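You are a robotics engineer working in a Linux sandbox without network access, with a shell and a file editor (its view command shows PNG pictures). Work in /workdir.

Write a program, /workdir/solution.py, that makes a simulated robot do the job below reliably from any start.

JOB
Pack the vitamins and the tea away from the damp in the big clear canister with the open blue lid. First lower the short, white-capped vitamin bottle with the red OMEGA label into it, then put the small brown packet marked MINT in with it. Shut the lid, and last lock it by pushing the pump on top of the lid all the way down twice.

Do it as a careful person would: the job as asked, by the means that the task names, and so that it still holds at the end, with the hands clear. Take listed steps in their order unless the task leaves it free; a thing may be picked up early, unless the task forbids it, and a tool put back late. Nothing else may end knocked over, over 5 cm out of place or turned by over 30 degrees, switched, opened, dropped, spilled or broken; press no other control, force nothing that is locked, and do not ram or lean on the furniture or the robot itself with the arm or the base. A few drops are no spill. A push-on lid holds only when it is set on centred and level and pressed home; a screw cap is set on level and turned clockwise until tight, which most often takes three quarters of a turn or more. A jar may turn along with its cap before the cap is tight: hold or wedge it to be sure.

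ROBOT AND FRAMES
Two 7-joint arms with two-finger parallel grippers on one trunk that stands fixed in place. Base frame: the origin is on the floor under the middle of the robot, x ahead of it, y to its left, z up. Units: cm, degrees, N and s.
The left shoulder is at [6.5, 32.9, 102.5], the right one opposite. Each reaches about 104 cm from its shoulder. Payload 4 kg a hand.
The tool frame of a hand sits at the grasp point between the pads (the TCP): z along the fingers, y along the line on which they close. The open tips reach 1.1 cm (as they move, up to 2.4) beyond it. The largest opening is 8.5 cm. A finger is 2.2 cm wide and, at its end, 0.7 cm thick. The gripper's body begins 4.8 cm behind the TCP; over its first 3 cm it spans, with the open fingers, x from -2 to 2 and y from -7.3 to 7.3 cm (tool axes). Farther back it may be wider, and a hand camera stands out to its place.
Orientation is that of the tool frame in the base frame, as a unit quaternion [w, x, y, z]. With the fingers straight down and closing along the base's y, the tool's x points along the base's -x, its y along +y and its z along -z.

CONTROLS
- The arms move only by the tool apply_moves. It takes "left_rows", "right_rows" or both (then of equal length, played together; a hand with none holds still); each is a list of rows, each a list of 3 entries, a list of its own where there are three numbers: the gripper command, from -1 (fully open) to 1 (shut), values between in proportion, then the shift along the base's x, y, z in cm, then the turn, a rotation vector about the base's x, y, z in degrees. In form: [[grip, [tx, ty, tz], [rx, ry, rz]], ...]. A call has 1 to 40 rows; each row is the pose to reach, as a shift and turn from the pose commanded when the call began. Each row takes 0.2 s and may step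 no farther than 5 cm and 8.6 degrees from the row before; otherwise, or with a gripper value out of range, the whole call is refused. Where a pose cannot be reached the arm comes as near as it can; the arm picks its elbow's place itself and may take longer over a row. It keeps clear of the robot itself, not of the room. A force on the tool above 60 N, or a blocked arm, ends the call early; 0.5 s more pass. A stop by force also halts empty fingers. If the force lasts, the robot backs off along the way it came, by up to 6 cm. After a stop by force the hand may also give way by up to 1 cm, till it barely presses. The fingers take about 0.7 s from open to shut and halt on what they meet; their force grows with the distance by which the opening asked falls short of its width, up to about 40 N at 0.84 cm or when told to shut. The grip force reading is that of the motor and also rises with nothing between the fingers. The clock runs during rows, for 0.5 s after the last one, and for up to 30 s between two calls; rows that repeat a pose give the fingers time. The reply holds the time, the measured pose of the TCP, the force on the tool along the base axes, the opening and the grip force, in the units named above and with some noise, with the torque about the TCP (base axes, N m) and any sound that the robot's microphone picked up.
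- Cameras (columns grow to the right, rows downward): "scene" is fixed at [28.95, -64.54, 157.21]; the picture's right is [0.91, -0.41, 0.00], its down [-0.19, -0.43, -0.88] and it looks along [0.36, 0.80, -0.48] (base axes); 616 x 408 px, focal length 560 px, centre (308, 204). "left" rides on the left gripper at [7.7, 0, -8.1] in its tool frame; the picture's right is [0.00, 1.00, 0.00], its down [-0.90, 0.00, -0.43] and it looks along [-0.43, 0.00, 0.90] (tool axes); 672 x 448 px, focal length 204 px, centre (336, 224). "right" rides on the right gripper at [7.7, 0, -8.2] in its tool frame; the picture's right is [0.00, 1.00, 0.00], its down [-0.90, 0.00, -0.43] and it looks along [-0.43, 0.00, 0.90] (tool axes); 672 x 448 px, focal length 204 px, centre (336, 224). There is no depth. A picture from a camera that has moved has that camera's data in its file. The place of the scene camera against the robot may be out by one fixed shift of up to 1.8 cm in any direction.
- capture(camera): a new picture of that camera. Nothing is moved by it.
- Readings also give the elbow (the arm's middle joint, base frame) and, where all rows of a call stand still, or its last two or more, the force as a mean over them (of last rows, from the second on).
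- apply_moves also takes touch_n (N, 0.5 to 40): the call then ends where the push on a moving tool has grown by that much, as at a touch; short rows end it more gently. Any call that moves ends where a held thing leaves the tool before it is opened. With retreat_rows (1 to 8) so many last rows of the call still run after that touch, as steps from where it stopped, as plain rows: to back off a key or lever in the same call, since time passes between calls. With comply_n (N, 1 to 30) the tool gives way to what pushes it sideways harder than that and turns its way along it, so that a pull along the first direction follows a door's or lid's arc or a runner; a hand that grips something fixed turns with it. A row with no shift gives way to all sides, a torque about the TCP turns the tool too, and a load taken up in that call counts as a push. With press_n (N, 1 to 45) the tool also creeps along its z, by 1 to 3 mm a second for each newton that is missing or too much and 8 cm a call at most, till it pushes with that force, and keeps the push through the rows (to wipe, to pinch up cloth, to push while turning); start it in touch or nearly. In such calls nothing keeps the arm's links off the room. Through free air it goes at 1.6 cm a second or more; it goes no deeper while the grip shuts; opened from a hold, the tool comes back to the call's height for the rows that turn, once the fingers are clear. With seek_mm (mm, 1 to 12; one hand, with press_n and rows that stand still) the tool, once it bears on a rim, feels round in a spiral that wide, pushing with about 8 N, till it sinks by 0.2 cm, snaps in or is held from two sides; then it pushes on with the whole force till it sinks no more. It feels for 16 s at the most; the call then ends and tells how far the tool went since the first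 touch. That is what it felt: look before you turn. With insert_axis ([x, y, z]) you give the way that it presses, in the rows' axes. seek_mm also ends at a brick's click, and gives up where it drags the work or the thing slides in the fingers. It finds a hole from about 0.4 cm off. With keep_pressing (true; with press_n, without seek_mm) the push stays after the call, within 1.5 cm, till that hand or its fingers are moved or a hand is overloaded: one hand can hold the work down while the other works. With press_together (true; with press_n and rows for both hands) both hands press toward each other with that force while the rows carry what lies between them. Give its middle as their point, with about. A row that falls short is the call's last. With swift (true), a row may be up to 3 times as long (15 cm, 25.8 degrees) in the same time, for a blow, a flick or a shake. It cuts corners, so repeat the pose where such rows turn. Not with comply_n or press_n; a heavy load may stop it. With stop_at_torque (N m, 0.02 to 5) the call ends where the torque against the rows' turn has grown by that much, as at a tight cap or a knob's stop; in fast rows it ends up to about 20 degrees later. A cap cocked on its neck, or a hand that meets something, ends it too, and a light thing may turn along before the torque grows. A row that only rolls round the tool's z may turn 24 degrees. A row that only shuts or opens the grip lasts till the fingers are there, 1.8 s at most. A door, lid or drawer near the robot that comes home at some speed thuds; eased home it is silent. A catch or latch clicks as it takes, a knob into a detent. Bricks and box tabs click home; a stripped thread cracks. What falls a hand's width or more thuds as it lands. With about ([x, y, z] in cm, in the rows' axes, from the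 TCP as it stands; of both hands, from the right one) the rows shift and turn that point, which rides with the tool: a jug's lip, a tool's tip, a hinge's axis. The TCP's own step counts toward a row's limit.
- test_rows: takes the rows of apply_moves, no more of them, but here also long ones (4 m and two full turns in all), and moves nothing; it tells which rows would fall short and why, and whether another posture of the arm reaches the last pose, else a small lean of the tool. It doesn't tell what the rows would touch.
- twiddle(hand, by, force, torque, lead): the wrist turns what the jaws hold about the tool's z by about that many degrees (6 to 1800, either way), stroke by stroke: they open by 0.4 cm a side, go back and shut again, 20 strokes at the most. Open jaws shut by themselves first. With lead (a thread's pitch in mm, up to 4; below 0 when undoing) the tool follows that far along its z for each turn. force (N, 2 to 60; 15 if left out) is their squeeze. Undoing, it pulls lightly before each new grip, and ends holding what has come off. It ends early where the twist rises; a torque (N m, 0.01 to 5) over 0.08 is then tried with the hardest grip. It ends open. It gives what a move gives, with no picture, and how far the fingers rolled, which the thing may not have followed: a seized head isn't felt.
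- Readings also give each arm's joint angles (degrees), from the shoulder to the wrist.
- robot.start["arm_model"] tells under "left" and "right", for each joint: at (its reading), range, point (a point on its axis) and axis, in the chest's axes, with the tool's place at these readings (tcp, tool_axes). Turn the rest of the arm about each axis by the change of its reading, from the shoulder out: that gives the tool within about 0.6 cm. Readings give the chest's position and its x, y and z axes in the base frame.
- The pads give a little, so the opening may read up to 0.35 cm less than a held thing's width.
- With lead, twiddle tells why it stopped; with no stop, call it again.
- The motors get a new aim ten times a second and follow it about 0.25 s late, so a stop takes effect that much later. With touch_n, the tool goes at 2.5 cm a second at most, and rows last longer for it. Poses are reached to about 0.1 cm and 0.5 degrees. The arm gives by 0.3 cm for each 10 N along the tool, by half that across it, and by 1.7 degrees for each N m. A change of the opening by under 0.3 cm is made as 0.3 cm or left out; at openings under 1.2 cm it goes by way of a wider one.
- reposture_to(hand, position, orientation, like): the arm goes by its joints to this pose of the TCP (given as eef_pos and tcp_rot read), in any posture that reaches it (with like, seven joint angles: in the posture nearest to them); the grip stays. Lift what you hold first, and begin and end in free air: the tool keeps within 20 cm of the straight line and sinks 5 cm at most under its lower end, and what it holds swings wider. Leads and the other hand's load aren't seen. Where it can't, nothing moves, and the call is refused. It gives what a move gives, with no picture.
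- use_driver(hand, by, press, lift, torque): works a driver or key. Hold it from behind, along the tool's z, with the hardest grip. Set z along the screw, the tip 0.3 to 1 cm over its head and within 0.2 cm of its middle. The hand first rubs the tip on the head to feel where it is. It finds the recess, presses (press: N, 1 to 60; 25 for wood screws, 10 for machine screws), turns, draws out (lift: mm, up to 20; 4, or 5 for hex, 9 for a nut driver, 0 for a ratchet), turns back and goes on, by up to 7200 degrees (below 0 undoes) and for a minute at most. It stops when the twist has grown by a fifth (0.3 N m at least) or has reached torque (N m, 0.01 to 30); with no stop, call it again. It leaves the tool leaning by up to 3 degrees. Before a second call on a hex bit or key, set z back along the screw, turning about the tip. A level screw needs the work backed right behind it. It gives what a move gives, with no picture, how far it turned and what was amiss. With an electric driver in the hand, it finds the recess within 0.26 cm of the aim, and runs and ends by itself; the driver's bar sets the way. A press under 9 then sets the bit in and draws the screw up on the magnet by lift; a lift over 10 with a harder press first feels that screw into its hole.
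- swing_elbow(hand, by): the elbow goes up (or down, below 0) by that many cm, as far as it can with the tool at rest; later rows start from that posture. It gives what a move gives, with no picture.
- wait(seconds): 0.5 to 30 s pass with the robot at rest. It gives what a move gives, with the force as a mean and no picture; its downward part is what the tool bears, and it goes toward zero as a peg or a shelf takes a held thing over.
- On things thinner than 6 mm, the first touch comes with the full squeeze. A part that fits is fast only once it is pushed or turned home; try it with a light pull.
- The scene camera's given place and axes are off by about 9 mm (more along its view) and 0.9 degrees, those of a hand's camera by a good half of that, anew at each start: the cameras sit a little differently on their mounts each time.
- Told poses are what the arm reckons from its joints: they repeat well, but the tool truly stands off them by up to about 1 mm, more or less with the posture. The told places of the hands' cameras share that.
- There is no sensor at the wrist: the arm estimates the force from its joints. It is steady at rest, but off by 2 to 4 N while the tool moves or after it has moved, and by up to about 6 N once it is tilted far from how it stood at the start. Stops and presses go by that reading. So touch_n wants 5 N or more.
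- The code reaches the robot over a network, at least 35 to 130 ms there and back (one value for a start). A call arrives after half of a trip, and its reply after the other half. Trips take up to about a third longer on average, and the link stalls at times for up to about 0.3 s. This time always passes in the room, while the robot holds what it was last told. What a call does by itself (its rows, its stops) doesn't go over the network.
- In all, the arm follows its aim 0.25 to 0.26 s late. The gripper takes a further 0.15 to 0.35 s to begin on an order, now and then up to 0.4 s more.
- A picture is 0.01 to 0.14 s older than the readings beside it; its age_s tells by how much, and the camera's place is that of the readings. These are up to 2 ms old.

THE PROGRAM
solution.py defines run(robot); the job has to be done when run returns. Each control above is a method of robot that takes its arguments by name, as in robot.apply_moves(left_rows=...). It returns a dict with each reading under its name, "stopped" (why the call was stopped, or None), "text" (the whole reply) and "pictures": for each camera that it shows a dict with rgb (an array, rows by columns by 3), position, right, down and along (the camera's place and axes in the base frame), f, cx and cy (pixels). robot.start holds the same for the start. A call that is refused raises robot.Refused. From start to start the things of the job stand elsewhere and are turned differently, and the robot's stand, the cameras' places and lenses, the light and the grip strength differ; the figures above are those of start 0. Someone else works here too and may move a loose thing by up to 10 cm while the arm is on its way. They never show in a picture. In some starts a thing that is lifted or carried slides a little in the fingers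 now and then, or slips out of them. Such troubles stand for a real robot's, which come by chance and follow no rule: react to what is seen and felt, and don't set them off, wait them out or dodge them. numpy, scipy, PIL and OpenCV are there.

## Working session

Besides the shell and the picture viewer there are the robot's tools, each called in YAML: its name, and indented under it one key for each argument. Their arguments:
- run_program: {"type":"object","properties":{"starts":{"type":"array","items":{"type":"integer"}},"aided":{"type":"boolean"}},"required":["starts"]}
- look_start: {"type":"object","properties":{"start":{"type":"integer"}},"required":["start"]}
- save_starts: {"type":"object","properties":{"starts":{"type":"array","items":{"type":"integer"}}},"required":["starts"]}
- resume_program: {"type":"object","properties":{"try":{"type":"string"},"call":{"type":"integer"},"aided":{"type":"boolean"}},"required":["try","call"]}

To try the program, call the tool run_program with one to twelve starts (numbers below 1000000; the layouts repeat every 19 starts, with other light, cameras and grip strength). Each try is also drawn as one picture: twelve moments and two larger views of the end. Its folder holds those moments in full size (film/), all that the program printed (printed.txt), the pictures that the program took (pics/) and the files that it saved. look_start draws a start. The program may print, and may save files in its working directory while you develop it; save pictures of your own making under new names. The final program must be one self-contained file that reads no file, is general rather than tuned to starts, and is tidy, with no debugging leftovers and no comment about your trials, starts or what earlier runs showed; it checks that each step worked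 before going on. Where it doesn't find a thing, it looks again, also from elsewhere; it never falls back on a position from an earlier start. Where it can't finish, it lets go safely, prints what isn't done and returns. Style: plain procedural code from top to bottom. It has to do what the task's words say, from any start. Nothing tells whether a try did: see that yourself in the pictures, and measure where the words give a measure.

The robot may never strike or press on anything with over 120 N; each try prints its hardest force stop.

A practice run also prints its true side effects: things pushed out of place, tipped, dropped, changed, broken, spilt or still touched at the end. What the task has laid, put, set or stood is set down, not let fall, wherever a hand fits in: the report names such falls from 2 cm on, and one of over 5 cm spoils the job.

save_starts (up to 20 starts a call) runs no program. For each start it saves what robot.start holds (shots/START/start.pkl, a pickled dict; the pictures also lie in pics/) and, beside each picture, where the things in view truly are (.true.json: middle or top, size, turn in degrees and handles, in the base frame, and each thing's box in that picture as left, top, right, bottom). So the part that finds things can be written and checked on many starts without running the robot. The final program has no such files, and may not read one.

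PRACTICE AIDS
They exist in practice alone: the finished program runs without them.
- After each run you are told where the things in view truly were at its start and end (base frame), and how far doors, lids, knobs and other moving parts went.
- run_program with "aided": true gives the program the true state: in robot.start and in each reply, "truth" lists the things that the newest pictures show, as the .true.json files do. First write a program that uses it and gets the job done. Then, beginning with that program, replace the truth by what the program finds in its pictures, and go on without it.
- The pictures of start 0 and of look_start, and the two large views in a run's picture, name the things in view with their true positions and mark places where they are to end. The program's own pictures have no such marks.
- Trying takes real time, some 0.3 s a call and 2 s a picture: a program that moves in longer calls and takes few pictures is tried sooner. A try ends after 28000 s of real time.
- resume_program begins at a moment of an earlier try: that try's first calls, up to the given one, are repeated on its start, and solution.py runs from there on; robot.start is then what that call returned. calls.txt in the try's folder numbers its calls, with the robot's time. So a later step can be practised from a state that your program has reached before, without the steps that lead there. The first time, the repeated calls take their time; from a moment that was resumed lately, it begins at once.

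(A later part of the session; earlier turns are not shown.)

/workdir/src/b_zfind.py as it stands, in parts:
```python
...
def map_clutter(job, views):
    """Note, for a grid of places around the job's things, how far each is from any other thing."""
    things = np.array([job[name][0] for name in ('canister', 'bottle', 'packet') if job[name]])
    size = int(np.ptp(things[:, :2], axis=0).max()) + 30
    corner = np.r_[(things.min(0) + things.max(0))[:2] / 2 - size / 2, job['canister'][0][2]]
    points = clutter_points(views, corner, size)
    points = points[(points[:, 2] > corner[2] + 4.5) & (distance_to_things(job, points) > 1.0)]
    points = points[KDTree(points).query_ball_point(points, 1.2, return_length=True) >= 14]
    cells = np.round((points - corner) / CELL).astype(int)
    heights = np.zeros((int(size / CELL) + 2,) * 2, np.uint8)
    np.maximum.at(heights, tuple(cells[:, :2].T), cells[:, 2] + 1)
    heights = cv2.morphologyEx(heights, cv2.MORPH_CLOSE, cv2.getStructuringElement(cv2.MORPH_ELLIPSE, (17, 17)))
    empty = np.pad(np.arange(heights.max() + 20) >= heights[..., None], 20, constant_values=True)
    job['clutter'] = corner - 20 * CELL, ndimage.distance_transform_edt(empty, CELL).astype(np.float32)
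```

```bash
cd /workdir; cat src/c_plan.py src/d_move.py
```

```text
# ---------------------------------------------------------------- room for the hand

def fingertip(width):
    return np.interp(width, [0, 2.5, 5, 6.5, 8.5], [2.4, 2.35, 2.0, 1.7, 1.1])


def hand_points(width):
    """Points on the edges of the gripper, its camera and the wrist, in the tool frame."""
    half, tip = width / 2, fingertip(width)
    knuckle = (1.0, np.interp(width, [0, 2.5, 5, 8.5], [6.1, 6.5, 6.8, 6.9]), -6.3 - 0.32 * width)
    quarter = np.vstack([
        along_line([(0, half + 0.7, tip), (1.1, half + 0.7, tip), (1.1, half, tip), (0, half, tip)], 1),
        along_line([(1.1, half + 0.7, tip), (1.1, half + 1.35, tip - 1.9),
                    (1.35, half + 3.1, tip - 4.5), knuckle, (1.95, 3.75, -9.5)], 0.7),
        along_line([(1.1, half, tip), (1.1, half, tip - 3.75), (1.95, half + 1.3, tip - 4.2),
                    (1.95, 1.3, -7.7)], 1),
        along_line([(1.9, 0, -4.8), (1.9, 2, -4.8), (1.9, 4.2, -8)], 1.5)])
    return np.vstack([quarter * (x, y, 1) for x in (1, -1) for y in (1, -1)]
                     + [ring(3.75, z, 16) for z in (-8.5, -10.5, -13)]
                     + [ring(4.8, z, 10) for z in (-16, -20, -25, -31)]
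                     + [box_edges((-5.5, -1.8, -11.4), (-3.6, 1.8, -8), 2.5),
                        box_edges((6.2, -1.3, -11), (9.8, 1.3, -7.7), 2.7),
                        box_edges((3.5, -4.5, -17), (8, 4.5, -13.5), 4.6)])


def bottle_points():
    """The bottle's outline about its middle."""
    return np.vstack([ring(BOTTLE_RADIUS, z - BOTTLE_HEIGHT / 2, 16)
                      for z in np.linspace(0, BOTTLE_HEIGHT, 6)])


def packet_points():
    return box_edges(-PACKET_SIZE / 2, PACKET_SIZE / 2, 1.0)


def gap(*overshoots):
    """Distance to a solid, from how far a point lies outside each of its square-set bounds."""
    outside = np.sqrt(sum(np.maximum(o, 0) ** 2 for o in overshoots))
    return outside + np.minimum(np.max(overshoots, axis=0), 0)


def distance_to_things(job, world, ignore=None):
    """How far points in the base frame are from the counter and from the things of the job."""
    x, y, z = np.moveaxis(local(job['canister'], world), -1, 0)
    gaps = [z + 0.7, gap(abs(np.hypot(x, y) - (INNER_RADIUS + OUTER_RADIUS) / 2) - 0.2, z - RIM),
            gap(abs(x - HINGE[0]) - 1.0, abs(y) - 2, abs(z - RIM + 0.5) - 2.2)]
    x, y, z = np.moveaxis(local(lid_pose(job['canister'], job['opening']), world), -1, 0)
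    out = np.hypot(x + LID_MIDDLE, y)
    gaps += [gap(out - LID_RADIUS, abs(z) - 0.9), gap(out - 2, abs(z - 4) - 4),
             gap(abs(x + TAB_END / 2) - TAB_END / 2, abs(y) - 2, abs(z) - 0.6)]
    if job['bottle'] and ignore != 'bottle':
        x, y, z = np.moveaxis(local(job['bottle'], world), -1, 0)
        gaps.append(gap(np.hypot(x, y) - BOTTLE_RADIUS, abs(z) - BOTTLE_HEIGHT / 2))
    if job['packet'] and ignore != 'packet':
        gaps.append(gap(*np.moveaxis(abs(local(job['packet'], world)) - PACKET_SIZE / 2, -1, 0)))
    return np.min(gaps, axis=0)


def clearance(job, poses, points, ignore=None):
    """For each tool pose, the least distance from these tool points to what stands about."""
    world = np.array([placed(pose, points) for pose in poses], np.float32)
    gaps = distance_to_things(job, world, ignore)
    if job['clutter']:
        corner, distances = job['clutter']
        gaps = np.minimum(gaps, ndimage.map_coordinates(distances, np.moveaxis(world - corner, -1, 0) / CELL,
                                                        order=1, mode='nearest'))
    return gaps.min(axis=1)


def reachable(poses):
    """Whether the arm, elbow up, takes each pose with its wrist clear of its stops and not straight."""
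    frames = np.array([pose[1] for pose in poses])
    fingers = frames[:, :, 2]
    reach = np.array([pose[0] for pose in poses]) - HAND_LENGTH * fingers - SHOULDER
    stretch = np.linalg.norm(reach, axis=1)
    ahead = unit(reach)
    above = unit(UP - ahead * ahead[:, 2:])
    cos = np.clip((stretch ** 2 + FOREARM ** 2 - UPPER_ARM ** 2) / (2 * stretch * FOREARM), -1, 1)[:, None]
    sin = np.sqrt(1 - cos ** 2)
    forearm, below = ahead * cos - above * sin, -ahead * sin - above * cos
    twist = np.degrees(np.arctan2(dot(fingers, np.cross(forearm, below)), dot(fingers, below)))
    bend = np.degrees(np.arccos(dot(forearm, fingers)))
    roll = np.degrees(np.arctan2(dot(forearm, frames[:, :, 1]), dot(forearm, frames[:, :, 0])))
    return ((stretch > 28) & (stretch < 72.3) & (bend > 14) & (bend < 108)
            & (abs(twist) < 135) & (abs(roll) < 148))


def plan_route(job, start, goal, points, ignore=None):
    """A short and roomy way to the goal, as a list of poses, or None."""
    least = min(0.25, clearance(job, [start, goal], points, ignore).min() - 0.05)

    def length(a, b):
        return np.linalg.norm(a[0] - b[0])

    def cost(*way):
        poses = through(way, 2.0, 10.0)
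        if not all(fits or length(pose, start) < 3 for pose, fits in zip(poses, reachable(poses))):
            return np.inf
        rooms = clearance(job, poses, points, ignore)
        if rooms.min() < least:
            return np.inf
        return sum(map(length, way, way[1:])) + 12 * (np.maximum(2.0 - rooms, 0) ** 2).sum()

    best, best_cost = [goal], cost(start, goal)
    if best_cost < length(start, goal) + 6:
        return best
    asides = [np.zeros(3)] + [rise * UP for rise in (3, 7, 12, 18)]
    asides += [rise * UP + out * heading(yaw) for yaw in range(90, 301, 30)
               for out, rise in ((4, 3), (4, 8), (8, 3), (8, 12), (14, 7))]
    exits = [(cost(start, pose), pose) for pose in (shifted(start, a) for a in asides)]
    entries = [(cost(pose, goal), pose) for pose in (shifted(goal, a) for a in asides)]
    pairs = sorted(((c + d, a, b) for c, a in exits for d, b in entries if c + d < np.inf),
                   key=lambda pair: pair[0] + length(*pair[1:]))
    hub = (job['canister'][0] + (-14, -6, 33), tool_frame(20, 30))
    for ends, a, b in pairs[:120] + pairs[120::25]:
        for middle in ([a, b], [a, hub, b]):
            if ends + sum(map(length, middle, middle[1:])) < best_cost - 2:
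                total = ends + cost(*middle)
                if total < best_cost:
                    best, best_cost = middle + [goal], total
    return best if best_cost < np.inf else None


# ---------------------------------------------------------------- choosing grips

def make_grip(job, name, pose, width, spread):
    """A grip on a thing: where the tool stands and how the thing then lies in the tool frame."""
    thing = job[name]
    return {'name': name, 'pose': pose, 'width': width, 'spread': spread,
            'held': (local(pose, thing[0]), pose[1].T @ thing[1])}


def rank_grips(job, grips):
    """Give each grip its best way in and the room on that way. Drop those that have none."""
    usable = []
    hands = {spread: hand_points(spread) for spread in {grip['spread'] for grip in grips}}
    for grip in itertools.compress(grips, reachable([grip['pose'] for grip in grips])):
        pose, hand = grip['pose'], hands[grip['spread']]
        room = clearance(job, [pose], hand, grip['name'])[0]
        if room < 0.25:
            continue
        ways_in = []
        for back in (-pose[1][:, 2], unit(pose[1] @ (1, 0, -1))):
            poses = [shifted(pose, back * d) for d in (1.5, 3, 4.5, 6.5)]
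            if back[2] > 0.3 and reachable(poses).all():
                ways_in.append((min(room, clearance(job, poses, hand, grip['name']).min()), poses[-1]))
        if ways_in:
            grip['room'], grip['before'] = max(ways_in, key=lambda way: round(way[0], 1))
            if grip['room'] >= 0.25:
                usable.append(grip)
    return usable


def bottle_grips(job):
    """Grips on the top of the standing bottle, with the tool slanted from the robot's side."""
    top = job['bottle'][0] + UP * (BOTTLE_HEIGHT / 2 - 1.1)
    grips = []
    for yaw, tilt in itertools.product(range(-40, 131, 10), range(25, 56, 5)):
        frame = tool_frame(yaw, tilt)
        grip = make_grip(job, 'bottle', (top - 0.4 * frame[:, 2], frame), 2 * CAP_RADIUS, 6.0)
        grips.append({**grip, 'kind': tilt, 'cost': abs(tilt - 35) / 40 + abs(yaw - 45) / 150})
    return grips


def packet_grips(job):
    """Grips across two opposite sides of the packet, on whichever face it rests."""
    middle, axes = job['packet']
    upward = int(np.argmax(abs(axes[2])))
    height = PACKET_SIZE[upward]
    grips = []
    for lengthwise, across in itertools.permutations([k for k in range(3) if k != upward]):
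        width = PACKET_SIZE[across]
        for sign, tilt, offset, lean in itertools.product((1, -1), range(0, 51, 10), (-1, 0, 1), (0, 9, -9)):
            yaw = bearing(sign * axes[:, lengthwise])
            upright, frame = tool_frame(yaw, tilt), tool_frame(yaw, tilt, lean)
            lowest = 0.5 + 1.1 * np.sin(np.radians(tilt)) + (width / 2 + 1) * np.sin(np.radians(abs(lean)))
            tip = (middle + heading(yaw) * (offset * (PACKET_SIZE[lengthwise] / 2 - 1.5) + tilt / 90)
                   + UP * (max(height - 1.7, lowest) - height / 2))
            if tip[2] > middle[2] + height / 2 - 0.7:
                continue
            grip = make_grip(job, 'packet', (tip - fingertip(width) * upright[:, 2], upright), width, width + 1.2)
            grips.append({**grip, 'pose': (tip - fingertip(width) * frame[:, 2], frame),
                          'kind': (across, tilt, offset, abs(lean)),
                          'cost': abs(lean) / 15 + abs(tilt - 20) / 100})
    return grips


def load_points(grip):
    return placed(grip['held'], bottle_points() if grip['name'] == 'bottle' else packet_points())


def way_down(job, grip, pose):
    """Poses from above the rim straight down to a pose, slanted at the top if reach demands it."""
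    lowest = local(job['canister'], placed(pose, load_points(grip)))[:, 2].min()
    rises = [RIM + 2.0 - lowest, 7.0, 4.5, 3.0, 1.5, 0.0]
    outward = heading(bearing(pose[0] - SHOULDER) - 90)
    for slant in (0, 6, 12):
        poses = [(pose[0] + UP * rise, Rotation.from_rotvec(
            outward * np.radians(slant) * np.clip(rise / 5 - 0.8, 0, 1)).as_matrix() @ pose[1]) for rise in rises]
        if reachable(poses).all():
            return poses
    return None


def best_way_down(job, grip, choices):
    """Of (pose, cost) choices for letting go, the one that best trades cost against room."""
    points = np.vstack([hand_points(grip['width'] + 0.5), load_points(grip)])
    poses, costs = zip(*choices)
    rooms = clearance(job, poses, points, grip['name'])
    merits = np.where(reachable(poses), 4 * np.minimum(rooms, 0.45) - costs, -np.inf)
    best = None
    for k in np.argsort(-merits)[:20]:
        if rooms[k] < 0.1 or merits[k] == -np.inf or (best and merits[k] <= best['merit']):
            continue
        way = way_down(job, grip, poses[k])
        room = clearance(job, way, points, grip['name']).min() if way else 0
        merit = 4 * min(room, 0.45) - costs[k]
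        if room >= 0.1 and (best is None or merit > best['merit']):
            best = {'way': way, 'room': room, 'merit': merit}
    return best


def bottle_placing(job, grip):
    """Stand the bottle near the wall on the robot's left, which leaves the middle for the packet."""
    middle, axes = grip['held']
    axis = axes[:, 2] * -np.sign(axes[2, 2])
    tilt = np.degrees(np.arctan2(axis[0], -axis[2]))
    hinge = bearing(job['canister'][1][:, 0])
    choices = []
    for yaw, skew, out in itertools.product(range(60, 131, 10), (-10, 0, 10), np.arange(4.1, 2.6, -0.2)):
        frame = tool_frame(hinge + yaw, tilt)
        spot = job['canister'][0] + out * heading(hinge + yaw + skew) + UP * (FLOOR + BOTTLE_HEIGHT / 2)
        choices.append(((spot - frame @ middle, frame), 1.5 * (4.1 - out) + abs(yaw + skew - 95) / 60))
    return best_way_down(job, grip, choices)


def packet_placing(job, grip):
    """Lower the packet beside the bottle, the hand upright and in the middle of the mouth."""
    centre = job['canister'][0]
    away = bearing(centre - job['bottle'][0])
    choices = []
    for yaw, tilt, ahead, rise in itertools.product(
            (-15, 0, 15, 165, 180, 195), (-6, 0, 6), (-0.4, 0, 0.4, 0.8, 1.2), (0.0, 0.6, 1.2, 2.4)):
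        frame = tool_frame(away + yaw, tilt)
        height = FLOOR - (load_points(grip) @ frame[2]).min() + rise
        fall = height + frame[2] @ grip['held'][0] - FLOOR - PACKET_SIZE[2] / 2
        spot = centre + heading(away) * ahead + heading(away + yaw) * np.sin(np.radians(tilt)) * 5 + UP * height
        choices.append(((spot, frame), 0.35 * rise + (1.0 if fall > 1.7 else 0.0)))
    return best_way_down(job, grip, choices)


def choose_grip(job, grips, placing):
    """The grip with the best mix of room at the pick-up and room in the canister, or None."""
    grips = rank_grips(job, grips)
    for grip in grips:
        grip['merit'] = 1.2 * np.sqrt(min(grip['room'], 2.0)) - grip['cost']
    best_of_kind = {}
    for grip in sorted(grips, key=lambda grip: -grip['merit']):
        best_of_kind.setdefault(grip['kind'], grip)
    best, best_merit = None, -np.inf
    for grip in list(best_of_kind.values())[:14]:
        down = placing(job, grip) if grip['merit'] + 1.8 > best_merit else None
        if down and grip['merit'] + down['merit'] > best_merit:
            best, best_merit = grip, grip['merit'] + down['merit']
    return best


# ---------------------------------------------------------------- moving

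def tool_pose(job):
    w, x, y, z = job['reading']['right_tcp_rot']
    return np.array(job['reading']['right_eef_pos'], float), Rotation.from_quat([x, y, z, w]).as_matrix()


def opening_now(job):
    return job['reading']['right_width']


def play(job, poses, **options):
    """Run the tool through poses, one to a row. Tell how it ended: done, lost, touch or short."""
    grip = float(np.clip(1 - 2 * job['width'] / WIDE_OPEN, -1, 1))
    while poses:
        here, frame = tool_pose(job)
        turns = Rotation.from_matrix([pose[1] @ frame.T for pose in poses[:40]]).as_rotvec(degrees=True)
        count = max(1, int(np.cumprod(np.linalg.norm(turns, axis=1) < 165).sum()))
        rows = [[grip, (pose[0] - here).tolist(), by.tolist()] for pose, by in zip(poses[:count], turns)]
        job['reading'] = job['robot'].apply_moves(right_rows=rows, **options)
        stopped = job['reading']['stopped']
        if stopped:
            if 'left the tool' in stopped:
                job['grip'] = None
            return 'lost' if 'left the tool' in stopped else 'touch'
        if 'out of reach' in job['reading']['text']:
            return 'short'
        poses = poses[count:]
    return 'done'


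def move(job, way, step=3.0, step_turn=7.0, settle=1, **options):
    return play(job, through([tool_pose(job)] + way, step, step_turn) + way[-1:] * settle, **options)


def set_fingers(job, width):
    job['width'] = width
    return play(job, [tool_pose(job)] * 3)


def raise_elbow(job):
    """The elbow drifts sideways as the hand moves; bring it back up when it has gone far."""
    here, frame = tool_pose(job)
    ahead = unit(here - HAND_LENGTH * frame[:, 2] - SHOULDER)
    above = unit(UP - ahead * ahead[2])
    out = np.array(job['reading']['right_elbow']) - SHOULDER
    out -= ahead * (out @ ahead)
    if unit(out) @ above < np.cos(np.radians(25)):
        rise = np.linalg.norm(out) * above[2] - out[2]
        job['reading'] = job['robot'].swing_elbow(hand='right', by=float(rise))


def moving_points(job, width):
    """Points on the hand, with its load if it has one or else with the fingers at this width."""
    grip = job['grip']
    return np.vstack([hand_points(grip['width']), load_points(grip)]) if grip else hand_points(width)


def travel(job, goal):
    """Go to a pose by a planned way, slowly if the hand holds something. Tell how it ended."""
    grip = job['grip']
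    if not grip:
        raise_elbow(job)
    points = moving_points(job, max(opening_now(job), job['width']))
    way = plan_route(job, tool_pose(job), goal, points, grip and grip['name']) if job['canister'] else [goal]
    if way is None:
        return 'short'
    return move(job, way, *((1.5, 6.0) if grip else (3.0, 7.0)), settle=2)


def park_arms(job):
    """Draw the left hand back out of the way and give the right arm an elbow-up posture."""
    robot = job['robot']
    here = np.array(job['reading']['left_eef_pos'], float)
    way = along_line([here, (27, here[1], 116), (20, 52, 116)], 3.5)
    job['reading'] = robot.apply_moves(left_rows=[[-1, (p - here).tolist(), [0, 0, 0]] for p in way])
    rest = np.array([30.0, -30.0, 118.0])
    move(job, [(rest, tool_pose(job)[1])])
    job['reading'] = robot.reposture_to(hand='right', position=rest.tolist(), orientation=[0, 1, 0, 0],
                                        like=ELBOW_UP)
```

```bash
cd /workdir; cat src/e_look.py src/f_steps.py; cat build.sh dev/spy.py dev/trace.py dev/lg.sh dev/t6.py dev/off.py dev/t7.py
```

```text
# ---------------------------------------------------------------- looking about

def look_from(job, base, places):
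    """Views from camera places about a point, each drawn in toward the shoulder as far as need be."""
    views = []
    for eye, yaw, tilt in places:
        frame = tool_frame(yaw, tilt)
        inward = heading(bearing(SHOULDER - base - eye))
        poses = [(base + eye - frame @ CAMERA_IN_TOOL + pull * inward + rise * UP, frame)
                 for pull, rise in ((0, 0), (2, 0), (0, 3), (4, 0), (6, 0), (4, 4), (9, 0), (12, 0))]
        fits = reachable(poses)
        if job['canister']:
            fits &= clearance(job, poses, moving_points(job, WIDE_OPEN)) > 2
        if fits.any() and travel(job, poses[fits.argmax()]) == 'done':
            if not job['grip'] and job['width'] < WIDE_OPEN:
                set_fingers(job, WIDE_OPEN)
            views.append(take_picture(job))
    return views


def locate_canister(job):
    """Find the canister from afar, then measure it from all round. Give the views taken."""
    for place in OVERVIEWS:
        views = look_from(job, np.zeros(3), [place])
        rough = views and find_canister(views[0], job['opening'])
        if not rough:
            continue
        job['canister'] = rough
        views += look_from(job, rough[0], ROUND_CANISTER)
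        if not job['mount'].any() and not calibrate_camera(job, views):
            continue
        pose, opening, support = fit_canister(views, rough, job['opening'], (3, 3, 3, 10, 3),
                                              [('blue', 2.5), ('blue', 1), ('colour', 0.4), ('colour', 0.2)])
        if typical(support) > 0.7 and typical(support[-2:]) > 0.6:
            job['canister'], job['opening'] = pose, opening
            return views
    raise RuntimeError('the canister with the open blue lid was not found')


def survey(job, names):
    """Find the canister, the named things and all that stands near them."""
    views = locate_canister(job)
    for name in names:
        job[name] = find_thing(job, views, name)
    for name in names:
        views += look_from(job, job[name][0] * (1, 1, 0) + job['canister'][0] * UP if job[name] else
                           job['canister'][0] + (0, 12, 0), OVER_THING)
    for name in names:
        job[name] = find_thing(job, views, name)
    map_clutter(job, views)


def still_there(job, name, view):
    """Fine-tune a resting thing's pose from a close view. Tell whether it is about where it was."""
    pose, support = fit_thing([view], name, job[name], 0.6)
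    if typical(support) < 0.6 or np.linalg.norm(pose[0] - job[name][0]) > 1.0:
        return False
    job[name] = pose
    return True


def canister_still_there(job, view):
    """Whether the part of the lid that a view shows lies where it should."""
    pose, _, support = fit_canister([view], job['canister'], job['opening'], (0.5, 0.5, 0.02, 1, 0.3),
                                    [('blue', 0.8), ('colour', 0.3)])
    return typical(support) > 0.6 and np.linalg.norm(pose[0] - job['canister'][0]) < 0.4


def check_load(job, view):
    """Allow for the held thing having slid or swung between the pads."""
    grip, tool = job['grip'], tool_pose(job)

    def held_at(change):
        swing = turn('y', change[2])
        return swing @ grip['held'][0] + (change[0], 0, change[1]), swing @ grip['held'][1]

    def solids_at(change):
        middle, axes = held_at(change)
        return shape_of(grip['name'], (placed(tool, middle), tool[1] @ axes))

    change, support = fit_outline([view], solids_at, np.array([0.5, 0.5, 6]),
                                  [('colour', 0.8), ('colour', 0.4), ('colour', 0.2)])
    if DEBUG: log('    load', change, support)
    if typical(support) > 0.7 and (abs(change) > (0.3, 0.4, 6)).any():
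        grip['held'] = held_at(change)


def area_inside(job, view, name):
    """The red-brown area, in square cm, that a view shows through the canister's mouth."""
    mouth = np.zeros_like(view['free'])
    shapes = [(placed(job['canister'], ring(INNER_RADIUS, RIM)), 1)]
    if name == 'packet':
        shapes.append((placed(job['bottle'], 1.1 * bottle_points()), 0))
    for points, value in shapes:
        cv2.fillConvexPoly(mouth, cv2.convexHull(project(view, points).astype(np.int32)), value)
    room = np.zeros_like(mouth)
    low = np.vstack([ring(INNER_RADIUS, z) for z in (FLOOR, 5.5)])
    cv2.fillConvexPoly(room, cv2.convexHull(project(view, placed(job['canister'], low)).astype(np.int32)), 1)
    return (view['red'] * mouth * room * view['free']).sum() / pixels_per_cm(view, job['canister'][0] + 3 * UP) ** 2


# ---------------------------------------------------------------- the job

def pick_up(job, name, grips_for, placing):
    """Take hold of a thing and lift it just off the counter. Tell whether it is in the hand."""
    grip = choose_grip(job, grips_for(job), placing)
    if grip is None:
        return False
    job['width'] = WIDE_OPEN
    planned_for = job[name]
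    if travel(job, grip['before']) != 'done' or not still_there(job, name, take_picture(job)):
        return False
    spin = job[name][1] @ planned_for[1].T if name == 'packet' else np.eye(3)
    pose = (job[name][0] + spin @ (grip['pose'][0] - planned_for[0]), spin @ grip['pose'][1])
    before = shifted(pose, grip['before'][0] - grip['pose'][0])
    job['width'] = grip['spread']
    if move(job, [before], settle=4) == 'done' and move(job, [pose], step=0.5, touch_n=8) == 'done':
        set_fingers(job, grip['width'] - 1.4)
        if abs(opening_now(job) - grip['width'] + 0.2) < 0.7:
            job['grip'] = {**grip, 'pose': pose, 'width': opening_now(job) + 0.15}
            job[name] = None
            return move(job, [shifted(tool_pose(job), 1.5 * UP)], step=0.5) == 'done'
        set_fingers(job, grip['spread'])
    move(job, [before], step=1.0)
    return False


def lower_in(job, placing):
    """Carry the held thing over the canister, lower it and let go. Tell whether it was set down."""
    grip = job['grip']
    down = placing(job, grip)
    if down is None or travel(job, down['way'][0]) != 'done':
        return False
    view = take_picture(job)
    check_load(job, view)
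    down = placing(job, grip)
    if down is None or not canister_still_there(job, view) or move(job, down['way'][:1], step=1.0) != 'done':
        return False
    way = down['way']
    feel = 0.8 if grip['name'] == 'bottle' else 0.0
    ended = move(job, way[1:-1] + [shifted(way[-1], -feel * UP)], step=0.5, touch_n=7)
    here = tool_pose(job)
    arrived = ended != 'lost' and here[0][2] < way[-1][0][2] + 2.0
    if arrived:
        job['grip'] = None
        job[grip['name']] = placed(here, grip['held'][0]), here[1] @ grip['held'][1]
        set_fingers(job, grip['width'] + 0.5)
    move(job, [pose for pose in way[:0:-1] if pose[0][2] > here[0][2] + 0.5] + way[:1], step=1.0)
    return arrived


def pack(job, name, grips_for, placing, names):
    """Bring a thing into the canister, looking anew whenever a step fails."""
    for attempt in range(5):
        if (job['grip'] or job[name] and pick_up(job, name, grips_for, placing)) and lower_in(job, placing):
            view = take_picture(job)
            if DEBUG: log('    inside', name, area_inside(job, view, name), still_there(dict(job), name, view), canister_still_there(job, view))
            return
        if job['grip']:
            locate_canister(job)
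        else:
            survey(job, names)
            if job[name] and np.linalg.norm((job[name][0] - job['canister'][0])[:2]) < INNER_RADIUS:
                return
    raise RuntimeError(f'the {name} could not be brought into the canister')


def cage_pose(job, opening, back=0.0):
    """The tool from the right with a finger on each side of the lid's tab, camera toward the hinge."""
    lid = lid_pose(job['canister'], opening)
    fingers = job['canister'][1] @ heading(70)
    inward = unit(lid[1][:, 0] - fingers * (lid[1][:, 0] @ fingers))
    spot = placed(lid, np.array([0.65 - TAB_END, 0, -0.2])) - fingers * (1.6 + back)
    return spot, np.column_stack([inward, np.cross(fingers, inward), fingers])


def shut_lid(job):
    job['width'] = 3.0
    if travel(job, cage_pose(job, job['opening'], 8)) != 'done':
        raise RuntimeError('no way to the lid')
    view = take_picture(job)
    if DEBUG: log('    lid', canister_still_there(job, view))
    move(job, [cage_pose(job, job['opening'])], step=0.5, touch_n=8)
    angles = np.r_[np.arange(job['opening'], 15, -3), np.arange(15, 8, -1), np.arange(8, -1.1, -0.35)]
    play(job, [cage_pose(job, angle) for angle in angles])
    job['opening'] = 0
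    move(job, [cage_pose(job, -1, 8)], step=1.0)
    take_picture(job)


def pump(job):
    job['width'] = 0.0
    frame = tool_frame(35, 18)
    knob = job['canister'][0] + PUMP_TOP * UP - frame @ (-1.0, 0, fingertip(0))
    travel(job, (knob + 8 * UP, frame))
    take_picture(job)
    for stroke in range(2):
        move(job, [(knob + 1.0 * UP, frame)], step=1.0)
        move(job, [(knob - (PUMP_STROKE + 1.0) * UP, frame)], step=0.4, settle=2)
        for push in range(2):
            play(job, [shifted(tool_pose(job), -0.5 * UP)] * 2)
        move(job, [(knob + 4 * UP, frame)], step=1.0, settle=3)
    move(job, [(knob + (-8, -4, 10), frame)])
    take_picture(job)


def run(robot):
    job = {'robot': robot, 'reading': robot.start, 'width': WIDE_OPEN, 'grip': None,
           'balance': None, 'mount': np.zeros(6), 'clutter': None,
           'canister': None, 'opening': LID_OPEN, 'bottle': None, 'packet': None}
    try:
        park_arms(job)
        survey(job, ['bottle', 'packet'])
        pack(job, 'bottle', bottle_grips, bottle_placing, ['bottle', 'packet'])
        pack(job, 'packet', packet_grips, packet_placing, ['packet'])
        shut_lid(job)
        pump(job)
    except RuntimeError as trouble:
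        print('Not done:', trouble)
#!/bin/bash
cd /workdir
case $1 in
 aid) cat src/a_base.py src/c_plan.py src/d_move.py src/f_steps.py dev/aid.py dev/trace.py > solution.py;;
 dev) cat src/[a-f]_*.py dev/spy.py dev/trace.py > solution.py;;
 final) cat src/[a-f]_*.py > solution.py;;
esac
python3 -m py_compile solution.py && wc -l solution.py

# ---- spy
DEBUG = True
_tp = take_picture
class _Cam:
    def __init__(s, r): s.r = r
    def capture(s, camera):
        s.out = s.r.capture(camera=camera); return s.out
def take_picture(job):
    r = job['robot']; c = job['robot'] = _Cam(r)
    try: v = _tp(job)
    finally: job['robot'] = r
    pic = dict(c.out['pictures']['right'])
    pic.update(truth=c.out.get('truth'), pose=tool_pose(job), width=opening_now(job), cam='right', tag='/'.join(STACK), held=job['grip'] and (job['grip']['name'], job['grip']['held']),
               state={k: job[k] for k in ('canister', 'opening', 'bottle', 'packet', 'mount')})
    SHOTS.append(pic); log('    picture', len(SHOTS) - 1)
    return v

# ---- tracing
import pickle as _pk, time as _tm, traceback as _tb
np.set_printoptions(precision=2, suppress=True, linewidth=250)
SHOTS = []; STACK = []
def log(*a): print(*a, file=open('log.txt', 'a'))
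def _ang(R): return 'y%.0f t%.0f' % (bearing(R[:,0]), np.degrees(np.arccos(np.clip(-R[2,2],-1,1))))
_play = play
def play(job, poses, **o):
    out = _play(job, poses, **o); r = job['reading']; p = tool_pose(job)
    extra = [l for l in r['text'].split('\n') if not l.startswith(('left', 'right_', 'right jo', 'chest', 't:', 'stopped'))]
    tr = [(t['name'][-6:], t.get('now', t.get('centre')), t.get('tilt','')) for t in r.get('truth') or [] if t['name'] in ('mint packet','vacuum canister lid','vacuum canister pump') or t.get('size',[0])[-1]==10.5]
    log('%6.1f' % r['t'], '/'.join(STACK[-2:]), out, len(poses), p[0], _ang(p[1]), 'err %.2f' % np.linalg.norm(p[0]-poses[-1][0]), 'F', r['right_ft_force'], 'w', r['right_width'], r['right_finger_force'], 'q', np.round(r['right_joint angles']).astype(int), r['stopped'] or '', extra or '', tr or '')
    return out
def _wrap(name, show=None):
    if name not in globals(): return
    f = globals()[name]
    def g(*a, **k):
        STACK.append(name); t = _tm.process_time()
        try: out = f(*a, **k)
        finally: STACK.pop()
        if show: log('   ', name, '%.1fs' % (_tm.process_time()-t), show(out, *a))
        return out
    globals()[name] = g
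for _n in ('shut_lid','pump','set_fingers','park_arms','travel','locate_canister','put_back'): _wrap(_n)
def _p(p): return p and (p[0].round(2).tolist(), round(bearing(p[1][:,0])), round(float(p[1][2,2]),2))
_wrap('survey', lambda o, job, *a: [_p(job[k]) for k in ('canister','bottle','packet')] + [round(job['opening'],1), job['mount'].round(2)])
_wrap('still_there', lambda o, job, name, v: (name, o, _p(job[name])))
_wrap('fit_canister', lambda o, views, *a: (_p(o[0]), round(o[1],1), o[2]))
for _n in ('pick_up','lower_in'): _wrap(_n, lambda o, *a: o)
_wrap('choose_grip', lambda g, *a: g and (g['name'], _ang(g['pose'][1]), g['kind'], 'room %.2f' % g['room']))
_wrap('plan_route', lambda w, *a: w and len(w))
_re = raise_elbow
def raise_elbow(job):
    r = job['reading']; _re(job); q = job['reading']
    if q is not r: log('    swing', r['right_elbow'], q['right_elbow'], np.round(q['right_joint angles']).astype(int), '%.1fs' % (q['t']-r['t']), np.array(q['right_eef_pos'])-r['right_eef_pos'])
_run = run
def run(robot):
    try: _run(robot)
    except Exception: log(_tb.format_exc()); raise
    finally: _pk.dump(SHOTS, open('shots.pkl', 'wb'))
#!/bin/bash
# brief log
grep -v -e 'plan_route 0.[0-9]s [0-9]' -e '/travel done' -e ' swing' -e '  picture' -e 'park_arms' runs/$1/log.txt | sed 's/np.float64//g; s/stopped in row//; s/(right hand): the force on the tool changed.*//' | cut -c1-${2:-170}
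from t7 import *
def true_room(T,grip):
    C=T['canister'][0]; h=hand_points(grip['spread']); W=np.vstack([placed(p,h) for p in [grip['pose']]+between(grip['pose'],grip['before'],1,5)])-C
    o=[gap(np.hypot(W[:,0]-x,W[:,1]-y)-r,W[:,2]-t).min() for x,y,r,t in (OTH[0],OTH[1],OTH[4])]
    o.append(gap(abs(W[:,0]-15)-13,abs(W[:,1]-35.5)-5.5,W[:,2]-19).min())
    L=(W-(22,25.5,0))@turn('z',-10); o.append(gap(abs(L[:,0])-4.6,abs(L[:,1])-2.6,W[:,2]-13.4).min())
    return 'true %.2f(%s)'%(min(o),['NUIT','FER','bowl','case','box'][np.argmin(o)])
ims=[]
for run in sys.argv[1:]:
    job,V=load(run,7); T=true_poses(run); V=first_survey(V) if run>'013' else V[:8]
    job.update(T); job['opening']=100; t=time.time(); map_clutter(job,V); t=time.time()-t; ims.append(show_map(job,T))
    g=choose_grip(job,bottle_grips(job),bottle_placing); o=[run,'%.1fs'%t]
    f=lambda g: g and ('y%.0f'%bearing(g['pose'][1][:,0]),g['kind'],'%.2f'%g['room'],true_room(T,g))
    o.append(f(g)); job['bottle']=(T['canister'][0]+(-.5,3.9,5.7),np.eye(3))
    g=choose_grip(job,packet_grips(job),packet_placing); o.append(f(g)); print(*o)
save('a',tile(ims[:8],4))
"""offline harness: replays saved pictures through the solution's vision"""
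DEBUG=False; log=print
import sys,glob,pickle,time,os,types; sys.path.insert(0,'/workdir/dev')
for _f in sorted(glob.glob('/workdir/src/[a-f]_*.py')): exec(compile(open(_f).read(),_f,'exec'))
from vis import save,tile,ortho
from lay import layout
np.set_printoptions(precision=2,suppress=True,linewidth=220)
def new_job():
    return {'robot':None,'reading':None,'width':8.5,'grip':None,'canister':None,'opening':None,'bottle':None,'packet':None,'others':[],'balance':None,'mount':np.zeros(6),'clutter':None}
def to_view(job,s):
    p,R=s['pose'] if 'pose' in s else s['poses']['right']; x,y,z,w=Rotation.from_matrix(R).as_quat()
    job['reading']={'right_eef_pos':p,'right_tcp_rot':[w,x,y,z],'right_width':s['width'] if 'width' in s else s['widths']['right']}
    job['robot']=types.SimpleNamespace(capture=lambda camera:{'pictures':{'right':s}})
    job['grip']=s.get('held') and {'name':s['held'][0],'held':s['held'][1]}
    v=take_picture(job); job['grip']=None; v['tag']=s.get('tag'); v['truth']=s.get('truth'); return v
def load(run,n=8):
    sh=[s for s in pickle.load(open(f'/workdir/runs/{run}/shots.pkl','rb')) if s['cam']=='right']
    job=new_job(); f=f'/workdir/runs/{run}/mount.npy'
    if os.path.exists(f): job['mount']=np.load(f)
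    else:
        assert calibrate_camera(job,[to_view(job,s) for s in sh[:n]]); np.save(f,job['mount'])
    return job,[to_view(job,s) for s in sh]
def true_poses(run):
    C,B,by,P,py=layout(int(run.split('start')[1])%19)
    return {'canister':(np.r_[C,91.],np.eye(3)),'bottle':(np.r_[B,96.25],np.eye(3)),'packet':(np.r_[P,92.25],turn('z',py))}
def draw(view,solids,pad=14,size=330):
    m=outline(view,solids); px=project(view,np.vstack(solids)); c=(px.min(0)+px.max(0))/2; h=min((px.max(0)-px.min(0)).max()/2+pad,300); k=size/2/h
    im=cv2.warpAffine(np.uint8(255*np.clip(view['colour']/1.3,0,1)**0.7),np.array([[k,0,size/2-k*c[0]],[0,k,size/2-k*c[1]]]),(size,size),flags=cv2.INTER_CUBIC)
    for p in (m['spot']-c)*k+size/2: cv2.circle(im,tuple(np.int32(np.round(p*8)).tolist()),8,(0,255,0),-1,cv2.LINE_AA,3)
    return im
RUNS=['011_start1']+['012_start%d'%s for s in (40,41,42,43,50,54)]+['007_start%d'%s for s in (0,11,12,22,30,10)]
from off import *
OTH=((3.3,21.5,2.6,11),(-.5,26.5,1.9,13.5),(-3,33,1.7,14.5),(-4.3,38.5,1.7,13),(23.7,7,11.4,9.5))
def show_map(job,T):
    cor,D=job['clutter']; H=(D==0).sum(2); C=T['canister'][0]
    im=cv2.resize(np.ascontiguousarray((cv2.applyColorMap(np.uint8(H*3.1),cv2.COLORMAP_TURBO)[...,::-1]*(H>0)[...,None])[::-1,::-1]),None,fx=3,fy=3,interpolation=0)
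    n=len(im); f=lambda x,y:(int(n-((y-cor[1])/CELL+.5)*3),int(n-((x-cor[0])/CELL+.5)*3))
    for x,y,r,*_ in OTH+((0,0,7.5),(*(T['bottle'][0]-C)[:2],2.6),(*(T['packet'][0]-C)[:2],2.5)): cv2.circle(im,f(C[0]+x,C[1]+y),int(r*10),(255,255,255),1)
    return im[60:-60,60:-60]
def show_pts(P,T):
    C=T['canister'][0]; O=C+(-15,-12,0); P=P[P[:,2]>94]; P=P[np.argsort(P[:,2])]
    im=np.zeros((572,572,3),np.uint8); f=lambda x,y:(int(572-(y-O[1])*11),int(572-(x-O[0])*11))
    cm=cv2.applyColorMap(np.arange(256,dtype=np.uint8)[None],cv2.COLORMAP_TURBO)[0,:,::-1]
    for p in P: cv2.circle(im,f(*p[:2]),1,cm[min(255,int((p[2]-91)*10.5))].tolist(),-1)
    for x,y,r,*_ in OTH+((0,0,7.5),(*(T['bottle'][0]-C)[:2],2.6)): cv2.circle(im,f(C[0]+x,C[1]+y),int(r*11),(255,255,255),1)
    return im
def first_survey(V):
    n=next((k for k,v in enumerate(V) if not v['tag'].startswith('survey') or k and 'locate' in v['tag'] and 'locate' not in V[k-1]['tag']),len(V)); return V[:n]
if __name__=='__main__':
  ims=[]; ims2=[]
  for run in sys.argv[1:]:
    job,V=load(run,7); T=true_poses(run); V=first_survey(V)
    job.update(T); job['opening']=100; map_clutter(job,V); ims.append(show_map(job,T)); ims2.append(show_pts(clutter_points(V,T['canister'][0]+(-15,-12,0),52),T))
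  save('a',tile(ims2+ims,len(ims)))
  save('b',tile([cv2.resize(v['rgb'],None,fx=.7,fy=.7) for v in V],4))
```

```bash
cd /workdir; python3 - <<'E'
import re
s=open('src/b_zfind.py').read()
old=s[s.index("    heights = cv2.morphologyEx(heights, cv2.MORPH_CLOSE"):s.index("    empty = np.pad(")]
new='''    disc = cv2.getStructuringElement(cv2.MORPH_ELLIPSE, (17, 17))
    heights = cv2.morphologyEx(heights, cv2.MORPH_CLOSE, disc)
    # The near edge of a plain top hardly shows, so it is taken to be nearly as high as the far one.
    heights = np.minimum(cv2.dilate(heights, disc, iterations=2), heights + 7) * (heights > 0)
'''
s=s.replace(old,new); open('src/b_zfind.py','w').write(s)
E
cd dev; python3 t6.py 013_start{57,58,67} 012_start{54,40,41,42,43}
```

```text
013_start57 3.9s ('y40', 40, '0.39', 'true 1.30(NUIT)') ('y-19', (1, 40, -1, 0), '0.74', 'true 1.12(NUIT)')
013_start58 2.9s ('y20', 35, '0.65', 'true 0.68(bowl)') ('y-16', (0, 40, -1, 0), '1.46', 'true 2.57(NUIT)')
013_start67 3.7s ('y30', 25, '1.71', 'true 1.86(case)') ('y5', (0, 20, -1, 0), '1.52', 'true 3.35(NUIT)')
012_start54 1.8s ('y30', 35, '0.49', 'true 0.44(bowl)') ('y-53', (1, 20, 0, 9), '0.87', 'true 0.68(NUIT)')
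012_start40 1.7s ('y20', 35, '0.65', 'true 0.68(bowl)') ('y-9', (1, 40, -1, 0), '1.10', 'true 2.89(NUIT)')
012_start41 1.7s ('y20', 35, '0.93', 'true 0.68(bowl)') ('y-13', (0, 50, -1, 0), '0.34', 'true 0.90(NUIT)')
012_start42 1.7s ('y10', 35, '0.78', 'true 0.70(bowl)') ('y29', (1, 20, -1, 0), '1.45', 'true 4.79(NUIT)')
012_start43 1.6s ('y30', 40, '0.55', 'true 0.37(bowl)') ('y-7', (1, 30, -1, 0), '1.43', 'true 5.83(FER)')
```

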